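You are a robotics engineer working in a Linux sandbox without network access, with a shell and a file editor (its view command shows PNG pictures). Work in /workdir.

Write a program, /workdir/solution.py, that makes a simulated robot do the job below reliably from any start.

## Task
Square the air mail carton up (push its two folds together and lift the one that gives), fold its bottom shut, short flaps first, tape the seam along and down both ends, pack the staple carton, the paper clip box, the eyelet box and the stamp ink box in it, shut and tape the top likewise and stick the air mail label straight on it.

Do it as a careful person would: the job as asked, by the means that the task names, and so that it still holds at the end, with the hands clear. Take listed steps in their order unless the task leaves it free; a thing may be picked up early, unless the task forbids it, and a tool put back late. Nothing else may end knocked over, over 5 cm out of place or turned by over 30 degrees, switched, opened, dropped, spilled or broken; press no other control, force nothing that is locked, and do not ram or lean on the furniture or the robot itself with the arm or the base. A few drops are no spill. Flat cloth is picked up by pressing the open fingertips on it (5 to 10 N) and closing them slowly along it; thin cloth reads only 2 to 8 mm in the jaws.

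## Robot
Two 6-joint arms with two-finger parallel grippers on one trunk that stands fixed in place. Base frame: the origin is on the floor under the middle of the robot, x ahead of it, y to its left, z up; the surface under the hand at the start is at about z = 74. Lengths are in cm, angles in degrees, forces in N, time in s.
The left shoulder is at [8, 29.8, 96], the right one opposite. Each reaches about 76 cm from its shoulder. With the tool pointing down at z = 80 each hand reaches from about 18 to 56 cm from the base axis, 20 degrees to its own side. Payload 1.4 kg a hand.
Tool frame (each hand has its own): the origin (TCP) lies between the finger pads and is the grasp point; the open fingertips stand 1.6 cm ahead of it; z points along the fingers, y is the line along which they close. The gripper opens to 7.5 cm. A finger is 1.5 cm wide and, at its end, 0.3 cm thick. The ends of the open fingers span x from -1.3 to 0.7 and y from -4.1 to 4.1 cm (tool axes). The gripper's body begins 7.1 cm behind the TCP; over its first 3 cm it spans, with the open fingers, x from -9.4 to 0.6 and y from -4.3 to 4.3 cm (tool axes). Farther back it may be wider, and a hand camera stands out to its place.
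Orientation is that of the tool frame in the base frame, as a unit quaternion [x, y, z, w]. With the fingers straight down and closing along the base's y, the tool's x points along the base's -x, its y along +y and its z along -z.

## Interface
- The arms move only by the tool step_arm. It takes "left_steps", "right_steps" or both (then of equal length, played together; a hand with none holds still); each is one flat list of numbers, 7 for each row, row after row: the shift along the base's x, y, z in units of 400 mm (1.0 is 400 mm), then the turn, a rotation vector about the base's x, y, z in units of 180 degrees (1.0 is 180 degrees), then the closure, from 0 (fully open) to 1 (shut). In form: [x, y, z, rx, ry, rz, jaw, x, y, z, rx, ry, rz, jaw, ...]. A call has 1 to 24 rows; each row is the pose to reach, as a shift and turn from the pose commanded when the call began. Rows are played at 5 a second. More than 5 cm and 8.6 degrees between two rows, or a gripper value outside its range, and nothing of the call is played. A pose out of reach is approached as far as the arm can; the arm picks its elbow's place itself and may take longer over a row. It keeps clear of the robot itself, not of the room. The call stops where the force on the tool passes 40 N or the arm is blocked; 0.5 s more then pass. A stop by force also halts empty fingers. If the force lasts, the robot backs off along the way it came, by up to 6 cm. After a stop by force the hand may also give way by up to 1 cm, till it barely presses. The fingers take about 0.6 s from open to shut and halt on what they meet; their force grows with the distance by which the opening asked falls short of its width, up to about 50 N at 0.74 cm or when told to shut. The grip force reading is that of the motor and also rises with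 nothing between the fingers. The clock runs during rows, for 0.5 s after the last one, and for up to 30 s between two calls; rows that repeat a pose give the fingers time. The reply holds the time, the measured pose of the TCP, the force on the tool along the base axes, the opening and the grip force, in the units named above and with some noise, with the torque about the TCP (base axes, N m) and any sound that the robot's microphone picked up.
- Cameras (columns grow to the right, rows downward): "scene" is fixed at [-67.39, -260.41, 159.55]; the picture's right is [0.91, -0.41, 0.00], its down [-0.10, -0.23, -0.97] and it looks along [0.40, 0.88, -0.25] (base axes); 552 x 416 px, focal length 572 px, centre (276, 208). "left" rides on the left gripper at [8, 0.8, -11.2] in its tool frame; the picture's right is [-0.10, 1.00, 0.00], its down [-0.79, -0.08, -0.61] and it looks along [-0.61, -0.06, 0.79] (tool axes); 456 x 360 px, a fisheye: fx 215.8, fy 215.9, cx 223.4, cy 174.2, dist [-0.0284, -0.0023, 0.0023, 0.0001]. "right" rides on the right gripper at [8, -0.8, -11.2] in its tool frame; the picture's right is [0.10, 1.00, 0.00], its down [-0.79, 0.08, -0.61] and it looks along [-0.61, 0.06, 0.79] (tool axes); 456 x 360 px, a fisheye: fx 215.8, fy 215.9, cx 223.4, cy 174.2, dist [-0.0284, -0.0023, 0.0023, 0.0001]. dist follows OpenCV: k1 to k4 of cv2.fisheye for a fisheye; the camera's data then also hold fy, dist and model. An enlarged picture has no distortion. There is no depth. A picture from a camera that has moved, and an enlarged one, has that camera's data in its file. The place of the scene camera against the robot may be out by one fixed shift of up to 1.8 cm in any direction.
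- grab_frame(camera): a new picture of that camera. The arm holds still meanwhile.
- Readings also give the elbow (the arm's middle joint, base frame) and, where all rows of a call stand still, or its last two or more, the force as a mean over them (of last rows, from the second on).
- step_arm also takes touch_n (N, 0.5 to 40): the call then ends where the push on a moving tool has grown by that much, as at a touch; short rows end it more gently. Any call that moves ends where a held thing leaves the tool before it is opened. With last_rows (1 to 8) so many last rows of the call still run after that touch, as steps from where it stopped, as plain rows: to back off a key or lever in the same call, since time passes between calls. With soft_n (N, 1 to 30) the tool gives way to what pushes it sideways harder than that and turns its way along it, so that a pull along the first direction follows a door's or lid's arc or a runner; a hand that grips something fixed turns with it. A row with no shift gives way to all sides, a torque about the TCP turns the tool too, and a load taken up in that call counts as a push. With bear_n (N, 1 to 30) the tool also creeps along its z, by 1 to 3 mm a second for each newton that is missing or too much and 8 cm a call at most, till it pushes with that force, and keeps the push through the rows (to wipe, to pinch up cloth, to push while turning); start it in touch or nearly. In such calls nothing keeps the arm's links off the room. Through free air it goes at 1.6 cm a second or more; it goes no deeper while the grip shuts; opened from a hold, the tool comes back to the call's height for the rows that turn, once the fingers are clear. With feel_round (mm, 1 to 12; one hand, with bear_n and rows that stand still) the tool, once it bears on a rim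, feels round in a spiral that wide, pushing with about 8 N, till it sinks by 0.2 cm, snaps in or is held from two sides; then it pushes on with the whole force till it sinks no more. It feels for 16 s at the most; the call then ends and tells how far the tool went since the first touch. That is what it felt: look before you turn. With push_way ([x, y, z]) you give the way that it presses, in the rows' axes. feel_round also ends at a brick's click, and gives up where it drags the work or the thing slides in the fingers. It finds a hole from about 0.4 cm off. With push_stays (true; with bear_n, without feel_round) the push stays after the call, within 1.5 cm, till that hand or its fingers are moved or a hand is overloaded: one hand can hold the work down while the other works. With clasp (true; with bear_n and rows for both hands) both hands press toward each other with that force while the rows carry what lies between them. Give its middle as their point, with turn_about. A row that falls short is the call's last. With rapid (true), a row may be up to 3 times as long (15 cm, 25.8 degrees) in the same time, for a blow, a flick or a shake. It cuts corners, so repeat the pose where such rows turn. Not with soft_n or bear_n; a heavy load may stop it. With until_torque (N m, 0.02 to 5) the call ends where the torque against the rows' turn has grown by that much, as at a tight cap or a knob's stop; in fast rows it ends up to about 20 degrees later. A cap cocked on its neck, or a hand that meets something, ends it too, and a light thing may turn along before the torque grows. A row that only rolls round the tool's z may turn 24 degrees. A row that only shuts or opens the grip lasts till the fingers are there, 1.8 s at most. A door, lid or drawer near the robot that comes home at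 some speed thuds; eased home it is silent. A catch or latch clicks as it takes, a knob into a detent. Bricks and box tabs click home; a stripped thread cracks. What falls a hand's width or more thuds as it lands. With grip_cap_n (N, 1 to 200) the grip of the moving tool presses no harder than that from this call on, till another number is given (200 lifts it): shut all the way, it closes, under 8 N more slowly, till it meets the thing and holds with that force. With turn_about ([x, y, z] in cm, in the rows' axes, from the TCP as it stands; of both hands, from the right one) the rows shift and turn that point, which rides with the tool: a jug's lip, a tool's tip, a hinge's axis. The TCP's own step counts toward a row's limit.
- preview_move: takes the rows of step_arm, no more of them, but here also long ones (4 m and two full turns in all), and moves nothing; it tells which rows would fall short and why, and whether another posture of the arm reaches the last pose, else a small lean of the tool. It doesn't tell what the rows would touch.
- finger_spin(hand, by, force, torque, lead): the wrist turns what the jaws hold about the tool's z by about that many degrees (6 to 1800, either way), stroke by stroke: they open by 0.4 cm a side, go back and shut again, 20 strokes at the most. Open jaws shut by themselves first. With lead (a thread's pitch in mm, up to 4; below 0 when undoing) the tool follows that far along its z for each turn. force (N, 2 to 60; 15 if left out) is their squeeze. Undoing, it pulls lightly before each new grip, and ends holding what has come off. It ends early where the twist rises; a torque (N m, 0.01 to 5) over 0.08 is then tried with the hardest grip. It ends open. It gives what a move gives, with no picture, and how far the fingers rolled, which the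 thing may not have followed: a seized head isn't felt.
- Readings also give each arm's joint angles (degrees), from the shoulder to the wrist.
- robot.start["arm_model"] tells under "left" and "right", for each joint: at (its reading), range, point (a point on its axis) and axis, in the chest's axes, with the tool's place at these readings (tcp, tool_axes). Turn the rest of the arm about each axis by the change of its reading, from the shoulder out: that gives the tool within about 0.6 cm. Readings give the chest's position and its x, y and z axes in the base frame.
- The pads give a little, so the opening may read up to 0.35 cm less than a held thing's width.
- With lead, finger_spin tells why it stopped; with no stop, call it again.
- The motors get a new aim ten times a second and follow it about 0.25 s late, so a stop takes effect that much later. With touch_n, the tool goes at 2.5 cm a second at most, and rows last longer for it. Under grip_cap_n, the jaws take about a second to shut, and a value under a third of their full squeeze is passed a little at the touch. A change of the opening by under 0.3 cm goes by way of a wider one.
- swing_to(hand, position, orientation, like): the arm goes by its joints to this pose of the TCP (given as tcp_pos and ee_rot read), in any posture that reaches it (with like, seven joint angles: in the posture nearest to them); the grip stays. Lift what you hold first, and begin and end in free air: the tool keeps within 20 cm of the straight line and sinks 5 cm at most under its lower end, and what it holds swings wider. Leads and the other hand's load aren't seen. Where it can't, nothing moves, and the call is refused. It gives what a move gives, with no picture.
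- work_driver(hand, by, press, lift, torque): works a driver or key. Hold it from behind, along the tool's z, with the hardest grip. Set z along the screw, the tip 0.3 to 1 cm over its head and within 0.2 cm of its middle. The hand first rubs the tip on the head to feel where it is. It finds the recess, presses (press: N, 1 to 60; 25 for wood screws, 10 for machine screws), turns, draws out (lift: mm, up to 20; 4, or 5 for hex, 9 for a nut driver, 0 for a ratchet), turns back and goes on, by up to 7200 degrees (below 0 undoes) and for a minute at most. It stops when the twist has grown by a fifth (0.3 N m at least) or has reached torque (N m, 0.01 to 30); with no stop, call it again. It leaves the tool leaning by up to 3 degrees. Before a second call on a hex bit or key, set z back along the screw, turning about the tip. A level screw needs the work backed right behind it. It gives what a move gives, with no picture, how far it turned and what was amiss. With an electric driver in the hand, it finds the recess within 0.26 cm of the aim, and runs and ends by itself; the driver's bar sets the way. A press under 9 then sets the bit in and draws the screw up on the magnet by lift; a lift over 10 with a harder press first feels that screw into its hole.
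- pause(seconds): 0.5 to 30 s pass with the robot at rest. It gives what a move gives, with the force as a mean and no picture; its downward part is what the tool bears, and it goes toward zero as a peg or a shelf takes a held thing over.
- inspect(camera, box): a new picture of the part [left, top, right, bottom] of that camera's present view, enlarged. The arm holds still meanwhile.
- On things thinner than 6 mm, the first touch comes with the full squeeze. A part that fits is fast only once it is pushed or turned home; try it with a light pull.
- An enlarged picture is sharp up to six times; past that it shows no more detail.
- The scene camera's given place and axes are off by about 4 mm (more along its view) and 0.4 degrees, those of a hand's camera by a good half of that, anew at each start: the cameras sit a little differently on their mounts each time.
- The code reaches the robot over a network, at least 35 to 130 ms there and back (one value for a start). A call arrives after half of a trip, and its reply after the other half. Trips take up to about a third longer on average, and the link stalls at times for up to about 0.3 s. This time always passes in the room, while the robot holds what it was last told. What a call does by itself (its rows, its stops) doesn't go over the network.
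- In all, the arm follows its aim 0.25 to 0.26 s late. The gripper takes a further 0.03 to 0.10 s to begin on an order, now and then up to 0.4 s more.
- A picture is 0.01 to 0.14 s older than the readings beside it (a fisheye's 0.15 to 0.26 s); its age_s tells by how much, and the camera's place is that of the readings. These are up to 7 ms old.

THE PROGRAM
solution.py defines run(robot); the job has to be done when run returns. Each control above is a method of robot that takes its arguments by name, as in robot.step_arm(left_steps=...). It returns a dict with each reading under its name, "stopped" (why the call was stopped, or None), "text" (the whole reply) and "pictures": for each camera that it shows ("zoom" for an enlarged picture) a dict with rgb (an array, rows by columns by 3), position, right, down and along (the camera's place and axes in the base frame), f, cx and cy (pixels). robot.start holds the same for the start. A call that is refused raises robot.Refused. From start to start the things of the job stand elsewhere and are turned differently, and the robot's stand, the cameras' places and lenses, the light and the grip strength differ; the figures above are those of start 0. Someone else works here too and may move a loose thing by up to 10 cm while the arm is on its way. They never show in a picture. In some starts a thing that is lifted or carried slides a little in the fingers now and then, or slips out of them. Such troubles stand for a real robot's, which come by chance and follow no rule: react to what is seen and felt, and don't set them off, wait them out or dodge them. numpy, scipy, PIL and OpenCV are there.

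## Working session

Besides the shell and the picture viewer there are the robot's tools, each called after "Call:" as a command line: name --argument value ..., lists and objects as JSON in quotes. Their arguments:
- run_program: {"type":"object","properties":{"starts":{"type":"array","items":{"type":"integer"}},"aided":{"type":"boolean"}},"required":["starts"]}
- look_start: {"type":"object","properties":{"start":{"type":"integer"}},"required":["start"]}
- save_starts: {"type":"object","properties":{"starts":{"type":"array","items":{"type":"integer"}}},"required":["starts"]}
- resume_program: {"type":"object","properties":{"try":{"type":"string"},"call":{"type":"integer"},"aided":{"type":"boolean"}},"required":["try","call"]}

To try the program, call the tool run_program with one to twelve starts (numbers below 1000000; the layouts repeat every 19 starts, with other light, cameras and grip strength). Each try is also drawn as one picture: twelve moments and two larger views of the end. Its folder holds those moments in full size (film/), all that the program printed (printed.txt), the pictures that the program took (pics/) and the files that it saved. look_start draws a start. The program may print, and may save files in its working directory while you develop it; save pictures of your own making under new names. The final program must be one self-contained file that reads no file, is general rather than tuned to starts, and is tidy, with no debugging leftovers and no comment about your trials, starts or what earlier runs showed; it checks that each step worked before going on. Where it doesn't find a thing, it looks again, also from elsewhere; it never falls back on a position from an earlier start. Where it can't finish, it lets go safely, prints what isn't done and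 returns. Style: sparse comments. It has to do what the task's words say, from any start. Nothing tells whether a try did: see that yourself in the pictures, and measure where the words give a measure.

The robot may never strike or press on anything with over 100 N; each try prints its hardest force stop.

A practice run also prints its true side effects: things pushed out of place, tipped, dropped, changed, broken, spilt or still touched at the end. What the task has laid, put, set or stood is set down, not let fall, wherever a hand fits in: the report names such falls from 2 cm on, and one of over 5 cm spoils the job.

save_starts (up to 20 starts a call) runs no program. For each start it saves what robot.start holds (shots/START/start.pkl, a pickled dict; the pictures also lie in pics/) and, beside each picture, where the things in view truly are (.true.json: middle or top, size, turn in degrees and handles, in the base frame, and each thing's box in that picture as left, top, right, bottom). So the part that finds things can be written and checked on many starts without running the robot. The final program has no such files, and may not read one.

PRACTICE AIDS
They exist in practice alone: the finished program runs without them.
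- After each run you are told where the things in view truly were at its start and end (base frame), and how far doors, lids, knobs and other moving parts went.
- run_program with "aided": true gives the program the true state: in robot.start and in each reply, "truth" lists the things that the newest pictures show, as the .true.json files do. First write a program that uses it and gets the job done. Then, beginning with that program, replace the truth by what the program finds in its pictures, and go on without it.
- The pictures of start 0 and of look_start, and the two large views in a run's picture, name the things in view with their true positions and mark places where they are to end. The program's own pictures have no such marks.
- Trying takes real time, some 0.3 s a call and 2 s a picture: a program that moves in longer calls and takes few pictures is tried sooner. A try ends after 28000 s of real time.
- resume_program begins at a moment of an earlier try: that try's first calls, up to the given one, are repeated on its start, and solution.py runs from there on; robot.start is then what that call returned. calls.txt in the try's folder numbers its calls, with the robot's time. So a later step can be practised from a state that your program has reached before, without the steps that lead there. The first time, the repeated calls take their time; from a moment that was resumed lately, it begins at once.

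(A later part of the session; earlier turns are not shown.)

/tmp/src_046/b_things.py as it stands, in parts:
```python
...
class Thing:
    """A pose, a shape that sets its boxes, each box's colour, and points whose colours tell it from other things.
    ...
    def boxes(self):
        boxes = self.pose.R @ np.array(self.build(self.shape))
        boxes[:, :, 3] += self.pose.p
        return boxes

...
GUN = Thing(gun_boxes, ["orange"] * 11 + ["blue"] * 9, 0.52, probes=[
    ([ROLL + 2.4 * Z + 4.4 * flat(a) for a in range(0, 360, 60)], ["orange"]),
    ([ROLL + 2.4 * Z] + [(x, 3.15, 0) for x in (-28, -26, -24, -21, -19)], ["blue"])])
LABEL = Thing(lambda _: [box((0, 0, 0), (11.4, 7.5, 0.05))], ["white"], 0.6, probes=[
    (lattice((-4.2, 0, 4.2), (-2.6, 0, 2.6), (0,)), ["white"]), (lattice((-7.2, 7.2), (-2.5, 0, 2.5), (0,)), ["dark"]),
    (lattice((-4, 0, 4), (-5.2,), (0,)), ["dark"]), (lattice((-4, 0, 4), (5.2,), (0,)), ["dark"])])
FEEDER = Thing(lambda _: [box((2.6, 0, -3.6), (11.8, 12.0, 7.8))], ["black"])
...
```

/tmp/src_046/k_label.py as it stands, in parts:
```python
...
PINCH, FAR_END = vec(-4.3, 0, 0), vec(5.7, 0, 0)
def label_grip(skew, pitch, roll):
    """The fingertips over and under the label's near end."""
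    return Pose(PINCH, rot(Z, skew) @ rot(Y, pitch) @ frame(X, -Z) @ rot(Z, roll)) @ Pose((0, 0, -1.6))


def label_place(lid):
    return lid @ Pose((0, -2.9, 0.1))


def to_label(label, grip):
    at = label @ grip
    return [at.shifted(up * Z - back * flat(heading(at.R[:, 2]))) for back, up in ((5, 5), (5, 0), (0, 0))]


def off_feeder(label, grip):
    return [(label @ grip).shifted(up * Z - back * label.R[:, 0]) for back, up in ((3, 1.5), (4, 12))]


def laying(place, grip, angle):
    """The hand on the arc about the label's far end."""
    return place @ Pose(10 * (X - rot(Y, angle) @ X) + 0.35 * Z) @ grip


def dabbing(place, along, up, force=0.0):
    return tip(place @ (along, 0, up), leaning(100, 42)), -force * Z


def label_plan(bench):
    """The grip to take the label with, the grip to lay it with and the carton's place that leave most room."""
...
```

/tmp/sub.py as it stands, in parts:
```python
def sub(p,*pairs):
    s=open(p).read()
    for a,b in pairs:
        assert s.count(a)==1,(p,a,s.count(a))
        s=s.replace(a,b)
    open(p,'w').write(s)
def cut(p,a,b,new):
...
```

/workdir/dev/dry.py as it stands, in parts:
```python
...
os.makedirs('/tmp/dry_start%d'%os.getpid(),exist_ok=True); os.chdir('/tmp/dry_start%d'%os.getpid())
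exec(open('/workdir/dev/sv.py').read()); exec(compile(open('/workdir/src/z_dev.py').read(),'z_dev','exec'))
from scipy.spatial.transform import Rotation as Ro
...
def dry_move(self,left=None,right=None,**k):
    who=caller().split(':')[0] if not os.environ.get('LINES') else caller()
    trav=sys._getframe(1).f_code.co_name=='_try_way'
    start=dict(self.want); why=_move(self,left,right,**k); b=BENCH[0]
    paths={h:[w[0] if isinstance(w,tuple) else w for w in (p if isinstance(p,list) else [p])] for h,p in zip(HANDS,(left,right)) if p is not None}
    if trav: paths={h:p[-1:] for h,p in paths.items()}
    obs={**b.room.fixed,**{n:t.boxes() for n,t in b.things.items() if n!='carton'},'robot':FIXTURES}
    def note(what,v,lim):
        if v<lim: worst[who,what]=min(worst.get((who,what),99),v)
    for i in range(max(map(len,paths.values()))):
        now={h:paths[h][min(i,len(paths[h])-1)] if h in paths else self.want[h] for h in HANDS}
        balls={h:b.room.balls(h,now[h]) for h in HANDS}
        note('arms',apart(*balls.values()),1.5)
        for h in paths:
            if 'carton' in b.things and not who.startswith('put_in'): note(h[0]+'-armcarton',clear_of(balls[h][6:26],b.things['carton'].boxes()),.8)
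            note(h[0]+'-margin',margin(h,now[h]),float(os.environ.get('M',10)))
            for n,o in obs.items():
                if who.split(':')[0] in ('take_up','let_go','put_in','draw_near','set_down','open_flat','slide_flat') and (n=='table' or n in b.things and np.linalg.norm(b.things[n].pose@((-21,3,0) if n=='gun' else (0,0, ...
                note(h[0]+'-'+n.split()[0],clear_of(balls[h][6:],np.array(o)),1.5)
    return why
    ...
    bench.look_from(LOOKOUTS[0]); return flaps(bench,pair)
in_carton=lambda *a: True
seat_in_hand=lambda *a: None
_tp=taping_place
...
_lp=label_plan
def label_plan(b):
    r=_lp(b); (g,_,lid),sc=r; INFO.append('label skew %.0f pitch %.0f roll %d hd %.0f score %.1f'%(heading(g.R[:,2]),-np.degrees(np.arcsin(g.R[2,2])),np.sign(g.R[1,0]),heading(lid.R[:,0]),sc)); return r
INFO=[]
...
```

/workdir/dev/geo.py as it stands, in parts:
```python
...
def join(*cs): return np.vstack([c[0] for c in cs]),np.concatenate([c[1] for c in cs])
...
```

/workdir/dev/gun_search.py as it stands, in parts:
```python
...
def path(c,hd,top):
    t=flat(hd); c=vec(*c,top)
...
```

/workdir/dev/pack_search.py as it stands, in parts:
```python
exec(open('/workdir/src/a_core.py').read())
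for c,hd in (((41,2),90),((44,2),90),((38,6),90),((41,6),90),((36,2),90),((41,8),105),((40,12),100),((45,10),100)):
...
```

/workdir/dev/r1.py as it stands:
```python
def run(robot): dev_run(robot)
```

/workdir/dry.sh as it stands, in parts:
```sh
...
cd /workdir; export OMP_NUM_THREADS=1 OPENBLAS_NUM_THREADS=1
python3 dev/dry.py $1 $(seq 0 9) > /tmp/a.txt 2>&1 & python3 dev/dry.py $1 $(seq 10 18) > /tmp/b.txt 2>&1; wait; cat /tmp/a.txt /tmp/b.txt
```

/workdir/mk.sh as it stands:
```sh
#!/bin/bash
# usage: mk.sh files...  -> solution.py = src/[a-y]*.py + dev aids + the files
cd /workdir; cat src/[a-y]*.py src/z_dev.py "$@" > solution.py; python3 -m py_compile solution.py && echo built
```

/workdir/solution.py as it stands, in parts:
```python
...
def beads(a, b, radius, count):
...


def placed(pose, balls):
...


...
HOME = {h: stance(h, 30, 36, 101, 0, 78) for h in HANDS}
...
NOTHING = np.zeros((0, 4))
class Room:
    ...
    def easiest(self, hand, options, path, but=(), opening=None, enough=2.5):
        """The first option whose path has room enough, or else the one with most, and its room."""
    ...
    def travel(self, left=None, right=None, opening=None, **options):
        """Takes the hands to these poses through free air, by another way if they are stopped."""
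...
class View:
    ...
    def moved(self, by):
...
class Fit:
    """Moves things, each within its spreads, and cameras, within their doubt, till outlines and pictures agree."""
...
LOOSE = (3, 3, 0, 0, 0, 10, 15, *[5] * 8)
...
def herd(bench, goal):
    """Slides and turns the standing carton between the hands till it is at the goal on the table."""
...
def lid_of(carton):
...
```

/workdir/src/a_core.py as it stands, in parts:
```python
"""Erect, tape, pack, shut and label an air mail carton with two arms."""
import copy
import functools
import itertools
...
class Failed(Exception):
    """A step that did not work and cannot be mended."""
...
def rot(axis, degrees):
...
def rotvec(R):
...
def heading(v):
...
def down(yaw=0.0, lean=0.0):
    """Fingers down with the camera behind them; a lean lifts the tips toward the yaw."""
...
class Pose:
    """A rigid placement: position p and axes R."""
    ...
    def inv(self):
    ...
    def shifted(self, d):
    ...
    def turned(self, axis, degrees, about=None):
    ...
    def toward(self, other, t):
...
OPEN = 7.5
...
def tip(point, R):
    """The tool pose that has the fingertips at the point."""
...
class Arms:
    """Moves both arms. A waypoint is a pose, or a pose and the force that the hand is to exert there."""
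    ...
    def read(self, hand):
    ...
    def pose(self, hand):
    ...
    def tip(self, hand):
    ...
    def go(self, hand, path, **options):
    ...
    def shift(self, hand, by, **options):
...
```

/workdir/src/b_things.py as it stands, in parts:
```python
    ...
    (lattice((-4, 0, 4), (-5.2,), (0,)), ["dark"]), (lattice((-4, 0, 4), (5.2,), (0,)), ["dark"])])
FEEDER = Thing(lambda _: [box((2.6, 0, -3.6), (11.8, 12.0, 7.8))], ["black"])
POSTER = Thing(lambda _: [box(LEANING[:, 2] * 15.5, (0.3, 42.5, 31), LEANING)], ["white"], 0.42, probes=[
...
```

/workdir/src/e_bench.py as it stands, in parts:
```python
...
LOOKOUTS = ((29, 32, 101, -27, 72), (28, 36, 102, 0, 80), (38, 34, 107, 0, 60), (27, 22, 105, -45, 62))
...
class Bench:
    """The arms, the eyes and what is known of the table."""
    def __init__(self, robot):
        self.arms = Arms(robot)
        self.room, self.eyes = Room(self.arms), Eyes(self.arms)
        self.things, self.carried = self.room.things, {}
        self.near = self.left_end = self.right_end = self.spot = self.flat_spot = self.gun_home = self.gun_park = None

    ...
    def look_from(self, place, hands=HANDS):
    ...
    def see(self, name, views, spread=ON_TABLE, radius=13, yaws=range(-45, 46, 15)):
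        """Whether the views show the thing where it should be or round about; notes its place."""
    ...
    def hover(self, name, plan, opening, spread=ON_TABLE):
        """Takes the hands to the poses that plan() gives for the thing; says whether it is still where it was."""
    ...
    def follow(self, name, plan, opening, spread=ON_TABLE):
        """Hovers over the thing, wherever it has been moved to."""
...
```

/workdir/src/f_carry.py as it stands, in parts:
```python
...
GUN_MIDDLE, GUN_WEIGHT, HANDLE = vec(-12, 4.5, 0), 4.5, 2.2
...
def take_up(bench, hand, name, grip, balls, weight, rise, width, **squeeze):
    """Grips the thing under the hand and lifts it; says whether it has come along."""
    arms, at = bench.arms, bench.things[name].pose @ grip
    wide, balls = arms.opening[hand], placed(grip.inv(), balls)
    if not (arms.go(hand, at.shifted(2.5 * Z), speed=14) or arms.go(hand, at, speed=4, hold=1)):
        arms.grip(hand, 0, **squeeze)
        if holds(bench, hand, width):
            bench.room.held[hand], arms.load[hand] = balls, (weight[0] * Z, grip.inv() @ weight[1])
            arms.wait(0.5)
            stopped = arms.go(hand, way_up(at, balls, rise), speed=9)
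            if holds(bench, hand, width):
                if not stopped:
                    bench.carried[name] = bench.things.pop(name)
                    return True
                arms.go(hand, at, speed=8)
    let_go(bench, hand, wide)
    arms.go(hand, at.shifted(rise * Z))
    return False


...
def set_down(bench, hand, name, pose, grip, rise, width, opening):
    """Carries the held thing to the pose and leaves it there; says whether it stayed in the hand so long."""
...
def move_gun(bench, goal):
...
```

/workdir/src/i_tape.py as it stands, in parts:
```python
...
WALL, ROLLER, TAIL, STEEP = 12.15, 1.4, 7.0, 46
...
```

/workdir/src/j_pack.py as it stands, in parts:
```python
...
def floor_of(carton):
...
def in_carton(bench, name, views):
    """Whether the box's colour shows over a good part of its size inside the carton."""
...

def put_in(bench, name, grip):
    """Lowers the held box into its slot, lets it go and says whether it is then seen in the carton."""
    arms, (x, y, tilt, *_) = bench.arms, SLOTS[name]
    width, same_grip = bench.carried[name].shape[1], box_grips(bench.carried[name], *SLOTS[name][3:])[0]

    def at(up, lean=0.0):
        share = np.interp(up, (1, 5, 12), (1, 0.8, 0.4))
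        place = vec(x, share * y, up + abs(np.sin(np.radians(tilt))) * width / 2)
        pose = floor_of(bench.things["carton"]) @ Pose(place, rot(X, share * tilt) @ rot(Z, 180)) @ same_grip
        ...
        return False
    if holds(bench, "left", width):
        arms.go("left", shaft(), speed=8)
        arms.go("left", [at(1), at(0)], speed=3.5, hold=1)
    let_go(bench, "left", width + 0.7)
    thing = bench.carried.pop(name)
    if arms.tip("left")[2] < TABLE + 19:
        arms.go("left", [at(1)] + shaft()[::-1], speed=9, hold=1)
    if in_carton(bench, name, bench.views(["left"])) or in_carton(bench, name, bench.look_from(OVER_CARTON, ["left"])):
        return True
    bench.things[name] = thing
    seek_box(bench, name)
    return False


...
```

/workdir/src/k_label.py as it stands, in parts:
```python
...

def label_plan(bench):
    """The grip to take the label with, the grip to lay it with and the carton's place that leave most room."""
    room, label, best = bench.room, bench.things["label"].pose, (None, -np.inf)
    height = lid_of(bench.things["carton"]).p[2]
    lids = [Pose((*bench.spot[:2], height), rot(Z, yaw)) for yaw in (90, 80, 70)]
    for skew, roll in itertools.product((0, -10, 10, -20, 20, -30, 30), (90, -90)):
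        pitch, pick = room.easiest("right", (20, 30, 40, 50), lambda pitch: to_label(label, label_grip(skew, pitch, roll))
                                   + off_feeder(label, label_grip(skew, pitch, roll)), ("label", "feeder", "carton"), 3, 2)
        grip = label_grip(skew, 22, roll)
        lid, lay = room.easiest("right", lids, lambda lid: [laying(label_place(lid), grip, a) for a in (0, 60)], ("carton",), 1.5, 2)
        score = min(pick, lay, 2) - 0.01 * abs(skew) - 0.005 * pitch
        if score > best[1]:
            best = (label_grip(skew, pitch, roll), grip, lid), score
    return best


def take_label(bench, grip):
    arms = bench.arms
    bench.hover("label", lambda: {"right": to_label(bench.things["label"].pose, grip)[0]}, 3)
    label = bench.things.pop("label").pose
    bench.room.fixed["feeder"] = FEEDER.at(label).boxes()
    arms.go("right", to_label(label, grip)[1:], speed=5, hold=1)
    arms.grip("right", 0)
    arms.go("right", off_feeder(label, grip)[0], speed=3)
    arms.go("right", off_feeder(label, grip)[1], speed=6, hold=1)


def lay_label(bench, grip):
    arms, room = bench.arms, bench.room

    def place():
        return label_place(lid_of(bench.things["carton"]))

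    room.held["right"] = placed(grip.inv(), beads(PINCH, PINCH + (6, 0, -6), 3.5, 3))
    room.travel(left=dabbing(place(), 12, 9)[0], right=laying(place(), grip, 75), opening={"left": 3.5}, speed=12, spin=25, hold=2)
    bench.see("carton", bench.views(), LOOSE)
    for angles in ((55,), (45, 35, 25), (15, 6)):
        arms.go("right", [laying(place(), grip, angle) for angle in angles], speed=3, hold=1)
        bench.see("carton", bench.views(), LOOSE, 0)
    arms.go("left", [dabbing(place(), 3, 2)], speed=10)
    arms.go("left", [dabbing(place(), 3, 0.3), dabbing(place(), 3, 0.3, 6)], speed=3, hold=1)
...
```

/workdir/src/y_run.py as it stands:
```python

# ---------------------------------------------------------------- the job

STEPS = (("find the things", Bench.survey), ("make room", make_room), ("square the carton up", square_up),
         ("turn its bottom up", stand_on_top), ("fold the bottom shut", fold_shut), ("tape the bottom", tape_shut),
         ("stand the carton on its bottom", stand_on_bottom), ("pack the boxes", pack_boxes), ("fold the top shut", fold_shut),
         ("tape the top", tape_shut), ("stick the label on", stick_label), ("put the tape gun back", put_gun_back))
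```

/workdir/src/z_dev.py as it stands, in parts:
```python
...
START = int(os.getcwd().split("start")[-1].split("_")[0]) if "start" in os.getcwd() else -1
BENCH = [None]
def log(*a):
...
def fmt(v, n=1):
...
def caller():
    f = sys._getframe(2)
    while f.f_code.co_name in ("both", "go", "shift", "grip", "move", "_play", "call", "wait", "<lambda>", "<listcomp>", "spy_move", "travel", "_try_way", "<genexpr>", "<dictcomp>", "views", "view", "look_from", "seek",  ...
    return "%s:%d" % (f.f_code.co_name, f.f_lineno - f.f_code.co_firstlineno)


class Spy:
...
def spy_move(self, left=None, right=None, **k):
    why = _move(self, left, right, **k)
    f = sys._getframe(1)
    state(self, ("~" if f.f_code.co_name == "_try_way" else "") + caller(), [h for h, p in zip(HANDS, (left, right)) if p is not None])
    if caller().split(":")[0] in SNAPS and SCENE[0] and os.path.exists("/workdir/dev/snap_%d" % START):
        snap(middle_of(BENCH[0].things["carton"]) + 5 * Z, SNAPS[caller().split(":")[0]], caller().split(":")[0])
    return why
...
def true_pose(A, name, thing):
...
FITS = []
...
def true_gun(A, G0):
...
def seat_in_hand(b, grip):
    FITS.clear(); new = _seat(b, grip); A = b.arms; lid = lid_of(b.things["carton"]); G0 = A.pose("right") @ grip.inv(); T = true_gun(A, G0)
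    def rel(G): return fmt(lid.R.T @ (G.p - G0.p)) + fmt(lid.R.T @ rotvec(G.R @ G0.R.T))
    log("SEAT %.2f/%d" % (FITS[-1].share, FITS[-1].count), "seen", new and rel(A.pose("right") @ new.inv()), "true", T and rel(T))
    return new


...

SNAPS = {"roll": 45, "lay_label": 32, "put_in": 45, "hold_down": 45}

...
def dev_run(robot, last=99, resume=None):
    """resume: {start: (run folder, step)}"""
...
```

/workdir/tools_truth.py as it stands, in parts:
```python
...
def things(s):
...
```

```bash
cd /workdir; cat /tmp/sub.py; cat > /tmp/e.py <<'EOF'
exec(open('/tmp/sub.py').read())
sub('src/j_pack.py',
('''def put_in(bench, name, grip):''','''def over_carton(bench):
    return tip(floor_of(bench.things["carton"]) @ (2, 0, 22), rot(Y, -20) @ down(-90, -4))


def put_in(bench, name, grip):'''),
('''    if in_carton(bench, name, bench.views(["left"])) or in_carton(bench, name, bench.look_from(OVER_CARTON, ["left"])):
        return True
''','''    if in_carton(bench, name, bench.views(["left"])):
        return True
    bench.room.travel(left=over_carton(bench), opening=0, hold=1)
    if in_carton(bench, name, bench.views(["left"])):
        return True
'''))
cut('src/k_label.py','def label_plan(bench):',None,'''def label_plan(bench):
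    """The grip to take the label with, the grip to lay it with and the carton's place that leave most room."""
    room, label, best = bench.room, bench.things["label"].pose, (None, -np.inf)
    height = lid_of(bench.things["carton"]).p[2]
    lids = [Pose((*bench.spot[:2], height), rot(Z, yaw)) for yaw in (90, 80, 70)]
    for skew, roll in itertools.product((0, -10, 10, -20, 20, -30, 30), (90, -90)):
        pitch, pick = room.easiest("right", (20, 30, 40, 50), lambda pitch: to_label(label, label_grip(skew, pitch, roll))
                                   + off_feeder(label, label_grip(skew, pitch, roll)), ("label", "feeder", "carton"), 3, 2)
        grip = label_grip(skew, 22, roll)
        lid, lay = room.easiest("right", lids, lambda lid: [laying(label_place(lid), grip, a) for a in (0, 60)], ("carton",), 1.5, 2)
        score = min(pick, lay, 2) - 0.01 * abs(skew) - 0.005 * pitch
        if score > best[1]:
            best = (label_grip(skew, pitch, roll), grip, lid), score
    return best[0]


def take_label(bench, grip):
    """Pinches the label's free end and peels it off the feeder, unless that has been moved."""
    arms = bench.arms
    there = bench.hover("label", lambda: {"right": to_label(bench.things["label"].pose, grip)[0]}, 3)
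    label = bench.things["label"].pose
    bench.room.fixed["feeder"] = FEEDER.at(label).boxes()
    if there:
        arms.go("right", to_label(label, grip)[1:], speed=5, hold=1)
        arms.grip("right", 0)
        arms.go("right", off_feeder(label, grip)[0], speed=3)
        arms.go("right", off_feeder(label, grip)[1], speed=6, hold=1)
    return there


def present_label(bench, grip):
    """Holds the label over its place; gives the grip as it is seen there, or None if the label is still on the feeder."""
    arms, room = bench.arms, bench.room

    def place():
        return label_place(lid_of(bench.things["carton"]))

    def poses():
        return {"left": dabbing(place(), 12, 9)[0], "right": laying(place(), grip, 75)}

    room.held["right"] = placed(grip.inv(), beads(PINCH, PINCH + (6, 0, -6), 3.5, 3))
    room.travel(**poses(), opening={"left": 3.5}, speed=12, spin=25, hold=1)
    bench.follow("carton", poses, None, LOOSE)
    arms.go("right", laying(place(), grip, 55), speed=3, hold=1)
    hanging = arms.pose("right") @ grip.inv() @ Pose().turned(Y, 34, PINCH)
    fit = Fit([HELD_LABEL.at(hanging)], [(0.6, 0.6, 0.6, 8, 8, 8)], bench.views(["left"], hiding=()), (40, 30, 20, 14, 9, 6, 4, 3))
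    if fit.sure:
        skew = heading(hanging.R.T @ fit.thing.pose.R[:, 0])
        return grip.turned(Z, -skew * (abs(skew) > 3), PINCH)
    if bench.see("label", bench.look_from(LOOKOUTS[3]), radius=0):
        room.held["right"] = NOTHING
        return None
    room.travel(left=poses()["left"], opening=3.5)
    return grip


def lay_label(bench, grip):
    """Lowers the label from its far end on, presses it down with the left hand and draws the right one out."""
    arms, place = bench.arms, label_place(lid_of(bench.things["carton"]))

    def dab(along):
        arms.go("left", [arms.want["left"].shifted(1.5 * Z), dabbing(place, along, 1.5), dabbing(place, along, 0.3),
                         dabbing(place, along, 0.3, 6)], speed=4, hold=1)

    arms.go("right", laying(place, grip, 55), speed=3, spin=15, hold=1)
    arms.go("right", [laying(place, grip, angle) for angle in (45, 35, 25, 15, 6)], speed=3, hold=1)
    arms.go("left", dabbing(place, 3, 1), speed=10)
    for along in (3, 0):
        dab(along)
    bench.room.held["right"] = NOTHING
    arms.shift("right", 0.5 * Z, opening=1.4, hold=2)
    arms.shift("right", -3.5 * place.R[:, 0], speed=2, hold=1)
    arms.shift("right", -6 * place.R[:, 0] + 4 * Z, speed=8)
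    for along in (-3.2, -5.2, 1, 5.2):
        dab(along)
    arms.go("left", [arms.want["left"], dabbing(place, 12, 9)], speed=8)
    bench.things["label"] = LABEL.at(place)


def check_label(bench):
    views = []
    for place in LOOKOUTS[::-1]:
        views += bench.look_from(place)
        if bench.see("carton", views, LOOSE) and bench.see("label", views, radius=4):
            label = lid_of(bench.things["carton"]).inv() @ bench.things["label"].pose
            if abs(heading(label.R[:, 0])) < 8:
                return
    raise Failed("the label is not seen to sit straight on the carton")


def stick_label(bench):
    for _ in range(4):
        pick, grip, lid = label_plan(bench)
        herd(bench, lid)
        bench.room.travel(left=HOME["left"])
        if take_label(bench, pick) and (grip := present_label(bench, grip)):
            lay_label(bench, grip)
            return check_label(bench)
    raise Failed("the label did not come off the feeder")
''')
sub('src/b_things.py',('FEEDER = Thing(','HELD_LABEL = Thing(LABEL.build, ["paper"], 0.3)\nFEEDER = Thing('))
sub('src/f_carry.py',('''                    bench.carried[name] = bench.things.pop(name)
''','''                    bench.carried[name], bench.grips[hand] = bench.things.pop(name), grip
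'''))
sub('src/e_bench.py',('self.things, self.carried = self.room.things, {}','self.things, self.carried, self.grips = self.room.things, {}, {}'))
open('src/y_run.py','w').write('''

# ---------------------------------------------------------------- the job

def put_gun_back(bench):
    if bench.gun_home:
        move_gun(bench, bench.gun_home)
    bench.room.travel(**HOME)


def put_held_back(bench):
    for name, thing in list(bench.carried.items()):
        hand, width = ("right", HANDLE) if name == "gun" else ("left", thing.shape[1])
        set_down(bench, hand, name, thing.pose, bench.grips[hand], 11, width, min(width + 3, OPEN))


STEPS = (("find the things", Bench.survey), ("make room", make_room), ("square the carton up", square_up),
         ("turn its bottom up", stand_on_top), ("fold the bottom shut", fold_shut), ("tape the bottom", tape_shut),
         ("stand the carton on its bottom", stand_on_bottom), ("pack the boxes", pack_boxes), ("fold the top shut", fold_shut),
         ("tape the top", tape_shut), ("stick the label on", stick_label), ("put the tape gun back", put_gun_back))
''')
open('src/zz_main.py','w').write('''

def run(robot):
    bench = Bench(robot)
    for done, (_, step) in enumerate(STEPS):
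        try:
            step(bench)
        except (Failed, robot.Refused) as trouble:
            print(f"Stopped: {trouble}. Not done: " + ", ".join(words for words, _ in STEPS[done:]) + ".")
            for tidy in (put_held_back, put_gun_back):
                with contextlib.suppress(Failed, robot.Refused):
                    tidy(bench)
            return
    print("The carton is packed, taped and labelled.")
''')
sub('src/a_core.py',('import copy\n','import contextlib\nimport copy\n'))
sub('src/z_dev.py',('"travel", "_try_way", ','"travel", "follow", '),('f.f_code.co_name == "_try_way"','"travel" in (f.f_code.co_name, f.f_back.f_code.co_name)'),
('"seen", new and rel(A.pose("right") @ new.inv())','"seen", rel(A.pose("right") @ new.inv())'),
('SNAPS = {"roll"','''_taped = taped
def taped(b):
    ok = _taped(b); log("TAPED", ok); return ok


_present = present_label
def present_label(b, grip):
    FITS.clear(); new = _present(b, grip)
    log("HELD LABEL", " ".join("%.2f/%d" % (f.share, f.count) for f in FITS), new and fmt(rotvec(new.R @ grip.R.T))); return new


SNAPS = {"roll"'''))
sub('dev/dry.py',("trav=sys._getframe(1).f_code.co_name=='_try_way'","trav='travel' in (sys._getframe(1).f_code.co_name,sys._getframe(2).f_code.co_name)"),
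("seat_in_hand=lambda *a: None","seat_in_hand=lambda b,g: g\ndef taped(b):\n    b.look_from(LOOKOUTS[0]); return True\nclass Fit:\n    sure=True; share=1.; count=1\n    def __init__(s,t,*a): s.thing=t[0]"),
("r=_lp(b); (g,_,lid),sc=r; INFO.append('label skew %.0f pitch %.0f roll %d hd %.0f score %.1f'%(heading(g.R[:,2]),-np.degrees(np.arcsin(g.R[2,2])),np.sign(g.R[1,0]),heading(lid.R[:,0]),sc)); return r",
 "r=_lp(b); g,_,lid=r; INFO.append('label skew %.0f pitch %.0f hd %.0f'%(heading(g.R[:,2]),-np.degrees(np.arcsin(g.R[2,2])),heading(lid.R[:,0]))); return r"),
("in_carton=lambda *a: True","_n=[0]\ndef in_carton(*a):\n    _n[0]+=1; return _n[0]%2==0"))
EOF
python3 /tmp/e.py; cat > final.sh <<'EOF'
#!/bin/bash
cd /workdir; cat src/[a-y]*.py src/zz_main.py > solution.py; python3 -m py_compile solution.py && echo built final
EOF
chmod +x final.sh; ./final.sh; ./mk.sh dev/r1.py; time FROM=1 ./dry.sh 11
```

```text
def sub(p,*pairs):
    s=open(p).read()
    for a,b in pairs:
        assert s.count(a)==1,(p,a,s.count(a))
        s=s.replace(a,b)
    open(p,'w').write(s)
def cut(p,a,b,new):
    s=open(p).read(); i=s.index(a); j=s.index(b,i) if b else len(s)
    open(p,'w').write(s[:i]+new+s[j:])
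built final
built
0 near 20 spot 42 park (36 -40) 43 t=787 n=424 pics=108 cpu=13 tape(42 2 140) tape(42 2 140) label skew 0 pitch 30 hd 80 
    let_go: l-armcarton 0.2; take_label: r-feeder 0.9, r-label -0.3; lay_label: arms 1.2; dab: arms -0.9
1 near 18 spot 42 park (34 -52) 25 t=781 n=414 pics=106 cpu=14 tape(42 2 140) tape(42 2 140) label skew 0 pitch 50 hd 80 
    take_up: r-robot -0.6; let_go: l-armcarton 0.2; take_label: r-feeder 0.7, r-label -0.2; lay_label: arms 1.2; dab: arms -0.9; set_down: r-robot -0.6
2 near 25 spot 42 park (31 -52) 25 t=802 n=428 pics=108 cpu=14 tape(42 2 140) tape(42 2 140) label skew 0 pitch 40 hd 80 
    set_down: r-feeder 1.0; take_up: l-stamp 1.4, r-feeder 1.0; turn_over: l-margin 9.7; let_go: l-armcarton 0.2; take_label: r-feeder 0.8, r-label -0.2; lay_label: arms 1.2; dab: arms -0.9
3 near 25 spot 42 park (37 -40) 49 t=797 n=442 pics=114 cpu=14 tape(42 2 140) tape(42 2 140) label skew 0 pitch 20 hd 80 
    let_go: l-armcarton 0.2; take_label: r-feeder 0.9, r-label -0.3; lay_label: arms 1.2; dab: arms -0.9
4 near 20 spot 42 park (34 -38) 55 t=754 n=408 pics=106 cpu=13 tape(42 2 140) tape(42 2 140) label skew 10 pitch 40 hd 70 
    turn_over: r-feeder 1.2; let_go: l-armcarton 0.2; take_label: r-feeder 0.7, r-label -0.2; lay_label: arms 0.9; dab: arms -1.0
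5 near 16 spot 42 park (36 -38) 43 t=791 n=433 pics=112 cpu=14 tape(42 2 140) tape(42 2 140) label skew -10 pitch 20 hd 70 
    open_flat: r-label 0.7; turn_over: r-feeder 0.8, r-label 0.7; let_go: l-armcarton 0.2; take_label: r-feeder 0.8, r-label -0.3; lay_label: arms 0.9, r-margin 7.2; dab: arms -1.0
6 near 15 spot 36 park (35 -40) 43 t=792 n=428 pics=108 cpu=13 tape(36 2 140) tape(36 2 140) label skew 10 pitch 50 hd 80 
    turn_over: l-table 1.1, r-table 1.1; let_go: l-armcarton 0.0; fold_long: r-margin 9.4; roll: r-robot 1.1; take_label: r-feeder 0.7, r-label -0.2; lay_label: arms 1.2; dab: arms -0.9
7 near 15 spot 42 park (35 -40) 43 t=786 n=425 pics=108 cpu=13 tape(42 2 140) tape(42 2 140) label skew -20 pitch 40 hd 70 
    let_go: l-armcarton 0.2; take_label: r-feeder 0.6, r-label -0.2; lay_label: arms 0.9; dab: arms -1.0
8 near 20 spot 42 park (36 -40) 43 t=768 n=411 pics=106 cpu=13 tape(42 2 140) tape(42 2 140) label skew 0 pitch 20 hd 80 
    let_go: l-armcarton 0.2; take_label: r-feeder 0.9, r-label -0.3; lay_label: arms 1.2; dab: arms -0.9
9 near 30 spot 43 park (36 -40) 43 t=807 n=440 pics=110 cpu=13 tape(43 2 140) tape(43 2 140) label skew 0 pitch 20 hd 80 
    let_go: l-armcarton 0.2; take_box: l-margin 9.7; take_up: l-margin 9.7; take_label: r-feeder 0.9, r-label -0.3; lay_label: arms 1.2; dab: arms -0.9
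10 near 30 spot 43 park (36 -40) 49 t=787 n=433 pics=110 cpu=13 tape(43 2 140) tape(43 2 140) label skew 0 pitch 20 hd 80 
    let_go: l-armcarton 0.2; take_label: r-feeder 0.9, r-label -0.3; lay_label: arms 1.2; dab: arms -0.9
11 near 17 spot 42 park (31 -40) 43 t=806 n=437 pics=110 cpu=15 tape(42 2 140) tape(42 2 140) label skew 0 pitch 30 hd 80 
    take_up: r-robot -0.6; let_go: l-armcarton 0.2; take_label: r-feeder 0.9, r-label -0.3; lay_label: arms 1.2; dab: arms -0.9; set_down: r-robot -0.6
12 near 20 spot 42 park (34 -40) 49 t=786 n=435 pics=110 cpu=14 tape(42 2 140) tape(42 2 140) label skew 0 pitch 40 hd 80 
    set_down: r-label 1.3; let_go: l-armcarton 0.2; take_label: r-feeder 0.8, r-label -0.2; lay_label: arms 1.2; dab: arms -0.9
13 near 17 spot 42 park (37 -40) 49 t=790 n=435 pics=110 cpu=14 tape(42 2 140) tape(42 2 140) label skew 0 pitch 20 hd 80 
    let_go: l-armcarton 0.2; take_label: r-feeder 0.9, r-label -0.3; lay_label: arms 1.2; dab: arms -0.9
14 near 25 spot 42 park (37 -40) 49 t=773 n=423 pics=114 cpu=14 tape(42 2 140) tape(42 2 140) label skew 0 pitch 20 hd 80 
    take_up: l-stamp 1.1; let_go: l-armcarton 0.2; take_label: r-feeder 0.9, r-label -0.3; lay_label: arms 1.2; dab: arms -0.9
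15 near 16 spot 42 park (28 -40) 55 t=776 n=433 pics=110 cpu=14 tape(42 2 140) tape(42 2 140) label skew 20 pitch 30 hd 70 
    let_go: l-armcarton 0.2; take_label: r-feeder 0.7, r-label -0.3; lay_label: arms 0.9; dab: arms -1.0
16 near 25 spot 42 park (37 -40) 49 t=799 n=441 pics=112 cpu=13 tape(42 2 140) tape(42 2 140) label skew 0 pitch 20 hd 80 
    let_go: l-armcarton 0.2; take_label: r-feeder 0.9, r-label -0.3; lay_label: arms 1.2; dab: arms -0.9
17 near 20 spot 42 park (36 -40) 49 t=806 n=451 pics=118 cpu=14 tape(42 2 140) tape(42 2 140) label skew 0 pitch 30 hd 80 
    let_go: l-armcarton 0.2; take_label: r-feeder 0.9, r-label -0.3; lay_label: arms 1.2; dab: arms -0.9
18 near 25 spot 42 park (37 -40) 49 t=810 n=450 pics=112 cpu=14 tape(42 2 140) tape(42 2 140) label skew 10 pitch 40 hd 70 
    take_up: r-label 1.3; let_go: l-armcarton 0.2; take_label: r-feeder 0.7, r-label -0.2; lay_label: arms 0.9; dab: arms -1.0
real	2m17.315s
user	4m22.442s
sys	0m0.282s
```

```bash
cd /workdir; sed -i 's/arms.go("left", dabbing(place, 3, 1), speed=10)/arms.go("left", dabbing(place, 3, 2), speed=10)/' src/k_label.py; for s in 38 42; do grep -E "heard|roll:|SEAT" runs/046_start$s/log.txt | cut -c1-150; done; cat dev/r1.py
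```

```text
SEAT 0.58/92 seen (0.6 -0.3 0.1)(-1.3 -2.0 -0.2) true (0.1 -0.4 -0.4)(0.1 0.8 -1.2)
[170] roll:1 | r (57.3 -6.8 107.3) e(-0.1 0.3 0.3) F(0 0 -3) w2.2  bb=90 fb=90 lb=92 lw=87 rb=90
   [172] heard: rip, rip
   [174] heard: rip, rip, rip
[174] roll:1 | r (45.3 2.3 112.3) e(0.4 -0.2 -0.2) F(2 1 2) w2.2  bb=90 fb=90 lb=92 lw=87 rb=90
   [179] heard: rip, rip, rip
[179] roll:1 | r (34.7 10.1 112.1) e(0.2 -0.4 -0.3) F(0 -1 1) w2.2  bb=90 fb=90 lb=92 lw=87 rb=90
   [182] heard: rip, rip
[182] roll:1 | r (25.3 17.6 100.3) e(0.7 -0.6 0.2) F(-4 3 -3) w2.2  bb=90 fb=90 lb=92 lw=87 rb=90
   [184] heard: snap
[184] roll:1 | r (27.3 16.1 102.3) e(0.4 -0.3 0.3) F(-2 3 -3) w2.2  bb=90 fb=90 lb=92 lw=87 rb=90
[186] roll:1 | r (39.4 6.7 118.4) e(0.0 -0.1 0.2) F(-1 0 -5) w2.2  bb=90 fb=90 lb=92 lw=87 rb=90
SEAT 0.55/85 seen (0.6 -0.3 -0.0)(-2.5 -1.8 0.3) true (0.1 -0.1 -0.5)(0.1 0.8 1.1)
[376] roll:1 | r (56.8 -7.9 100.5) e(-0.1 0.2 0.4) F(0 0 -4) w2.2  bb=90 bt=90 fb=90 ft=90 lb=90 lt=90 lw=87
   [378] heard: rip, rip
   [379] heard: rip
   [380] heard: rip, rip
[380] roll:1 | r (45.7 2.3 105.4) e(0.3 -0.4 -0.3) F(2 1 1) w2.2  bb=90 bt=90 fb=90 ft=90 lb=90 lt=90 lw=87
   [385] heard: rip, rip, rip
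[385] roll:1 | r (36.0 11.3 105.3) e(0.3 -0.3 -0.4) F(-0 -2 1) w2.2  bt=90 fb=90 ft=90 lb=90 lt=90 lw=87 rt=90
   [388] heard: rip, rip, snap, rip
[388] roll:1 | r (26.9 19.8 93.7) e(0.3 -0.4 0.3) F(-6 4 -2) w2.2  bt=90 fb=90 ft=90 lb=90 lt=90 lw=87 rt=90
   [390] heard: rip, snap
[390] roll:1 | r (28.7 18.4 95.8) e(-0.0 0.2 0.6) F(-3 4 -5) w2.2  bt=90 fb=90 ft=90 lb=90 lt=90 lw=87 rt=90
[392] roll:1 | r (40.3 7.5 111.2) e(0.0 0.0 -0.2) F(0 0 -5) w2.2  bt=90 fb=90 ft=90 lb=90 lt=90 lw=87 rt=90
SEAT 0.55/86 seen (0.4 -0.4 0.0)(-2.8 -1.1 1.1) true (0.1 -0.1 -0.5)(1.2 0.7 0.8)
[148] roll:1 | r (57.2 -6.8 107.3) e(-0.2 0.2 0.4) F(0 1 -3) w2.2  bb=90 fb=90 lb=93 lw=87 rb=92
   [150] heard: rip, rip
   [151] heard: rip
   [152] heard: rip, rip
[152] roll:1 | r (45.4 2.6 112.3) e(0.2 -0.2 -0.2) F(1 1 2) w2.2  bb=90 fb=90 lb=93 lw=87 rb=92
   [157] heard: rip, rip, rip
[157] roll:1 | r (35.0 10.6 112.1) e(0.2 -0.3 -0.3) F(0 -2 1) w2.2  bb=90 fb=90 lb=93 lw=87 rb=92
   [160] heard: rip, rip
[160] roll:1 | r (25.9 17.9 100.2) e(0.9 -0.8 0.0) r(-2 -1 -3) F(-4 3 -3) w2.2  bb=90 fb=90 lb=93 lw=87 rb=92
[162] roll:1 | r (27.8 16.6 102.1) e(0.5 -0.3 0.1) r(-2 -3 -1) F(-3 4 -3) w2.2  bb=90 fb=90 lb=93 lw=87 rb=92
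[164] roll:1 | r (28.9 15.8 103.6) e(0.4 -0.1 0.8) r(-1 -3 -1) F(-2 4 -3) w2.2  bb=90 fb=90 lb=93 lw=87 rb=92
[166] roll:1 | r (29.2 15.5 104.1) e(0.5 -0.2 0.5) F(-3 2 -5) w2.2  bb=90 fb=90 lb=93 lw=87 rb=92
[168] roll:1 | r (29.8 15.1 104.7) e(0.5 -0.2 0.0) F(-3 2 -4) w2.2  bb=90 fb=90 lb=93 lw=87 rb=92
[170] roll:1 | r (30.3 14.7 105.2) e(0.5 -0.3 -0.4) F(-3 2 -5) w2.2  bb=90 fb=90 lb=93 lw=87 rb=92
[172] roll:1 | r (39.8 7.3 118.1) e(0.2 0.1 -0.1) F(-0 -1 -6) w2.2  bb=90 fb=90 lb=93 lw=87 rb=92
SEAT 0.64/96 seen (0.4 -0.6 -0.1)(-2.8 -1.2 0.8) true (0.4 -0.7 -0.6)(0.4 0.3 -0.2)
[359] roll:1 | r (56.5 -8.0 100.3) e(-0.3 -0.0 0.2) F(0 -1 -3) w2.2  bb=90 bt=90 fb=90 ft=90 lb=90 lt=90 lw=87 rt=91
   [361] heard: rip, rip
   [362] heard: rip
   [363] heard: rip, rip
[363] roll:1 | r (45.6 2.6 105.5) e(0.3 -0.3 -0.3) F(2 1 2) w2.2  bb=90 bt=90 fb=90 ft=90 lb=90 lt=90 lw=87 rt=91
   [368] heard: rip, rip, rip
[368] roll:1 | r (35.9 11.6 105.4) e(0.2 -0.3 -0.3) F(1 -1 1) w2.2  bb=90 bt=90 fb=90 ft=90 lb=90 lt=90 lw=87 rt=91
   [371] heard: rip, rip, snap, rip
[371] roll:1 | r (26.9 20.0 93.8) e(0.3 -0.4 0.4) F(-4 3 -2) w2.2  bb=90 bt=90 fb=90 ft=90 lb=90 lt=90 lw=87 rt=91
   [373] heard: snap
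[373] roll:1 | r (28.7 18.6 96.0) e(-0.0 0.1 0.7) F(-2 5 -4) w2.2  bb=90 bt=90 fb=90 ft=90 lb=90 lt=90 lw=87 rt=91
[375] roll:1 | r (40.3 7.6 111.6) e(0.1 -0.0 0.2) F(2 1 -5) w2.2  bb=90 bt=90 fb=90 ft=90 lb=90 lt=90 lw=87 rt=91
def run(robot): dev_run(robot)
```

```bash
cd /workdir; cat > dev/r2.py <<'EOF'
VAR = {59: (7, 46, 1), 60: (7, 46, 1), 62: (7, 53, 0), 64: (7, 53, 0), 65: (5.8, 50, 0), 67: (5.8, 50, 0), 68: (5.8, 50, 0), 69: (5.8, 50, 0),
       70: (4.8, 50, 0), 71: (4.8, 50, 0), 72: (4.8, 50, 0), 74: (4.8, 50, 0)}
TAIL, STEEP, SPLIT = VAR.get(START, (7, 46, 0))
LAST_WALL = ((9.5, ROLLER, 15, 0, -6), (10.5, 1.8, 18), (13, 1.8, 26), (13, -1.6, STEEP), (WALL, -1.6, STEEP, -6), (WALL, -TAIL, STEEP, -6))
CUT = ((WALL, -TAIL, 36, -4), (WALL, -TAIL, 31, -4), (WALL, 0.8 - TAIL, 30, -4), (WALL, 1.6 - TAIL, 28, -4), (WALL, 2.4 - TAIL, 26, -4))
_go = Arms.go
def go(self, hand, path, **k):
    f = sys._getframe(1)
    if f.f_code.co_name != "roll": return _go(self, hand, path, **k)
    parts = [path]
    if SPLIT and k.get("spin") == 15 and len(path) > 3:
        a, b = path[-2:]
        parts = [path[:-1]] + [[(a[0].toward(b[0], t), b[1])] for t in (.25, .5, .75, 1)]
    for p in parts:
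        why = _go(self, hand, p, **k)
        b = BENCH[0]; G = true_gun(self, self.pose("right") @ b.grips["right"].inv()); c = true_pose(self, "carton", b.things["carton"])
        if G and c:
            L = lid_of(b.things["carton"].at(*c)).inv() @ G
            log("   GUN", fmt(L.p), "tilt %.0f side %.0f blade" % (np.degrees(np.arctan2(-L.R[0, 0], -L.R[2, 0])), np.degrees(np.arcsin(L.R[1, 0]))), fmt(L @ (-1.2, 2.25, 0)))
        if why: break
    return why
Arms.go = go
def run(robot): dev_run(robot)
EOF
./mk.sh dev/r2.py; python3 -c "print([(s,s%19) for s in (59,60,62,64,65,67,68,69,70,71,72,74)])"; ls dev/snap_*
```

```text
built
[(59, 2), (60, 3), (62, 5), (64, 7), (65, 8), (67, 10), (68, 11), (69, 12), (70, 13), (71, 14), (72, 15), (74, 17)]
dev/snap_38
dev/snap_42
```

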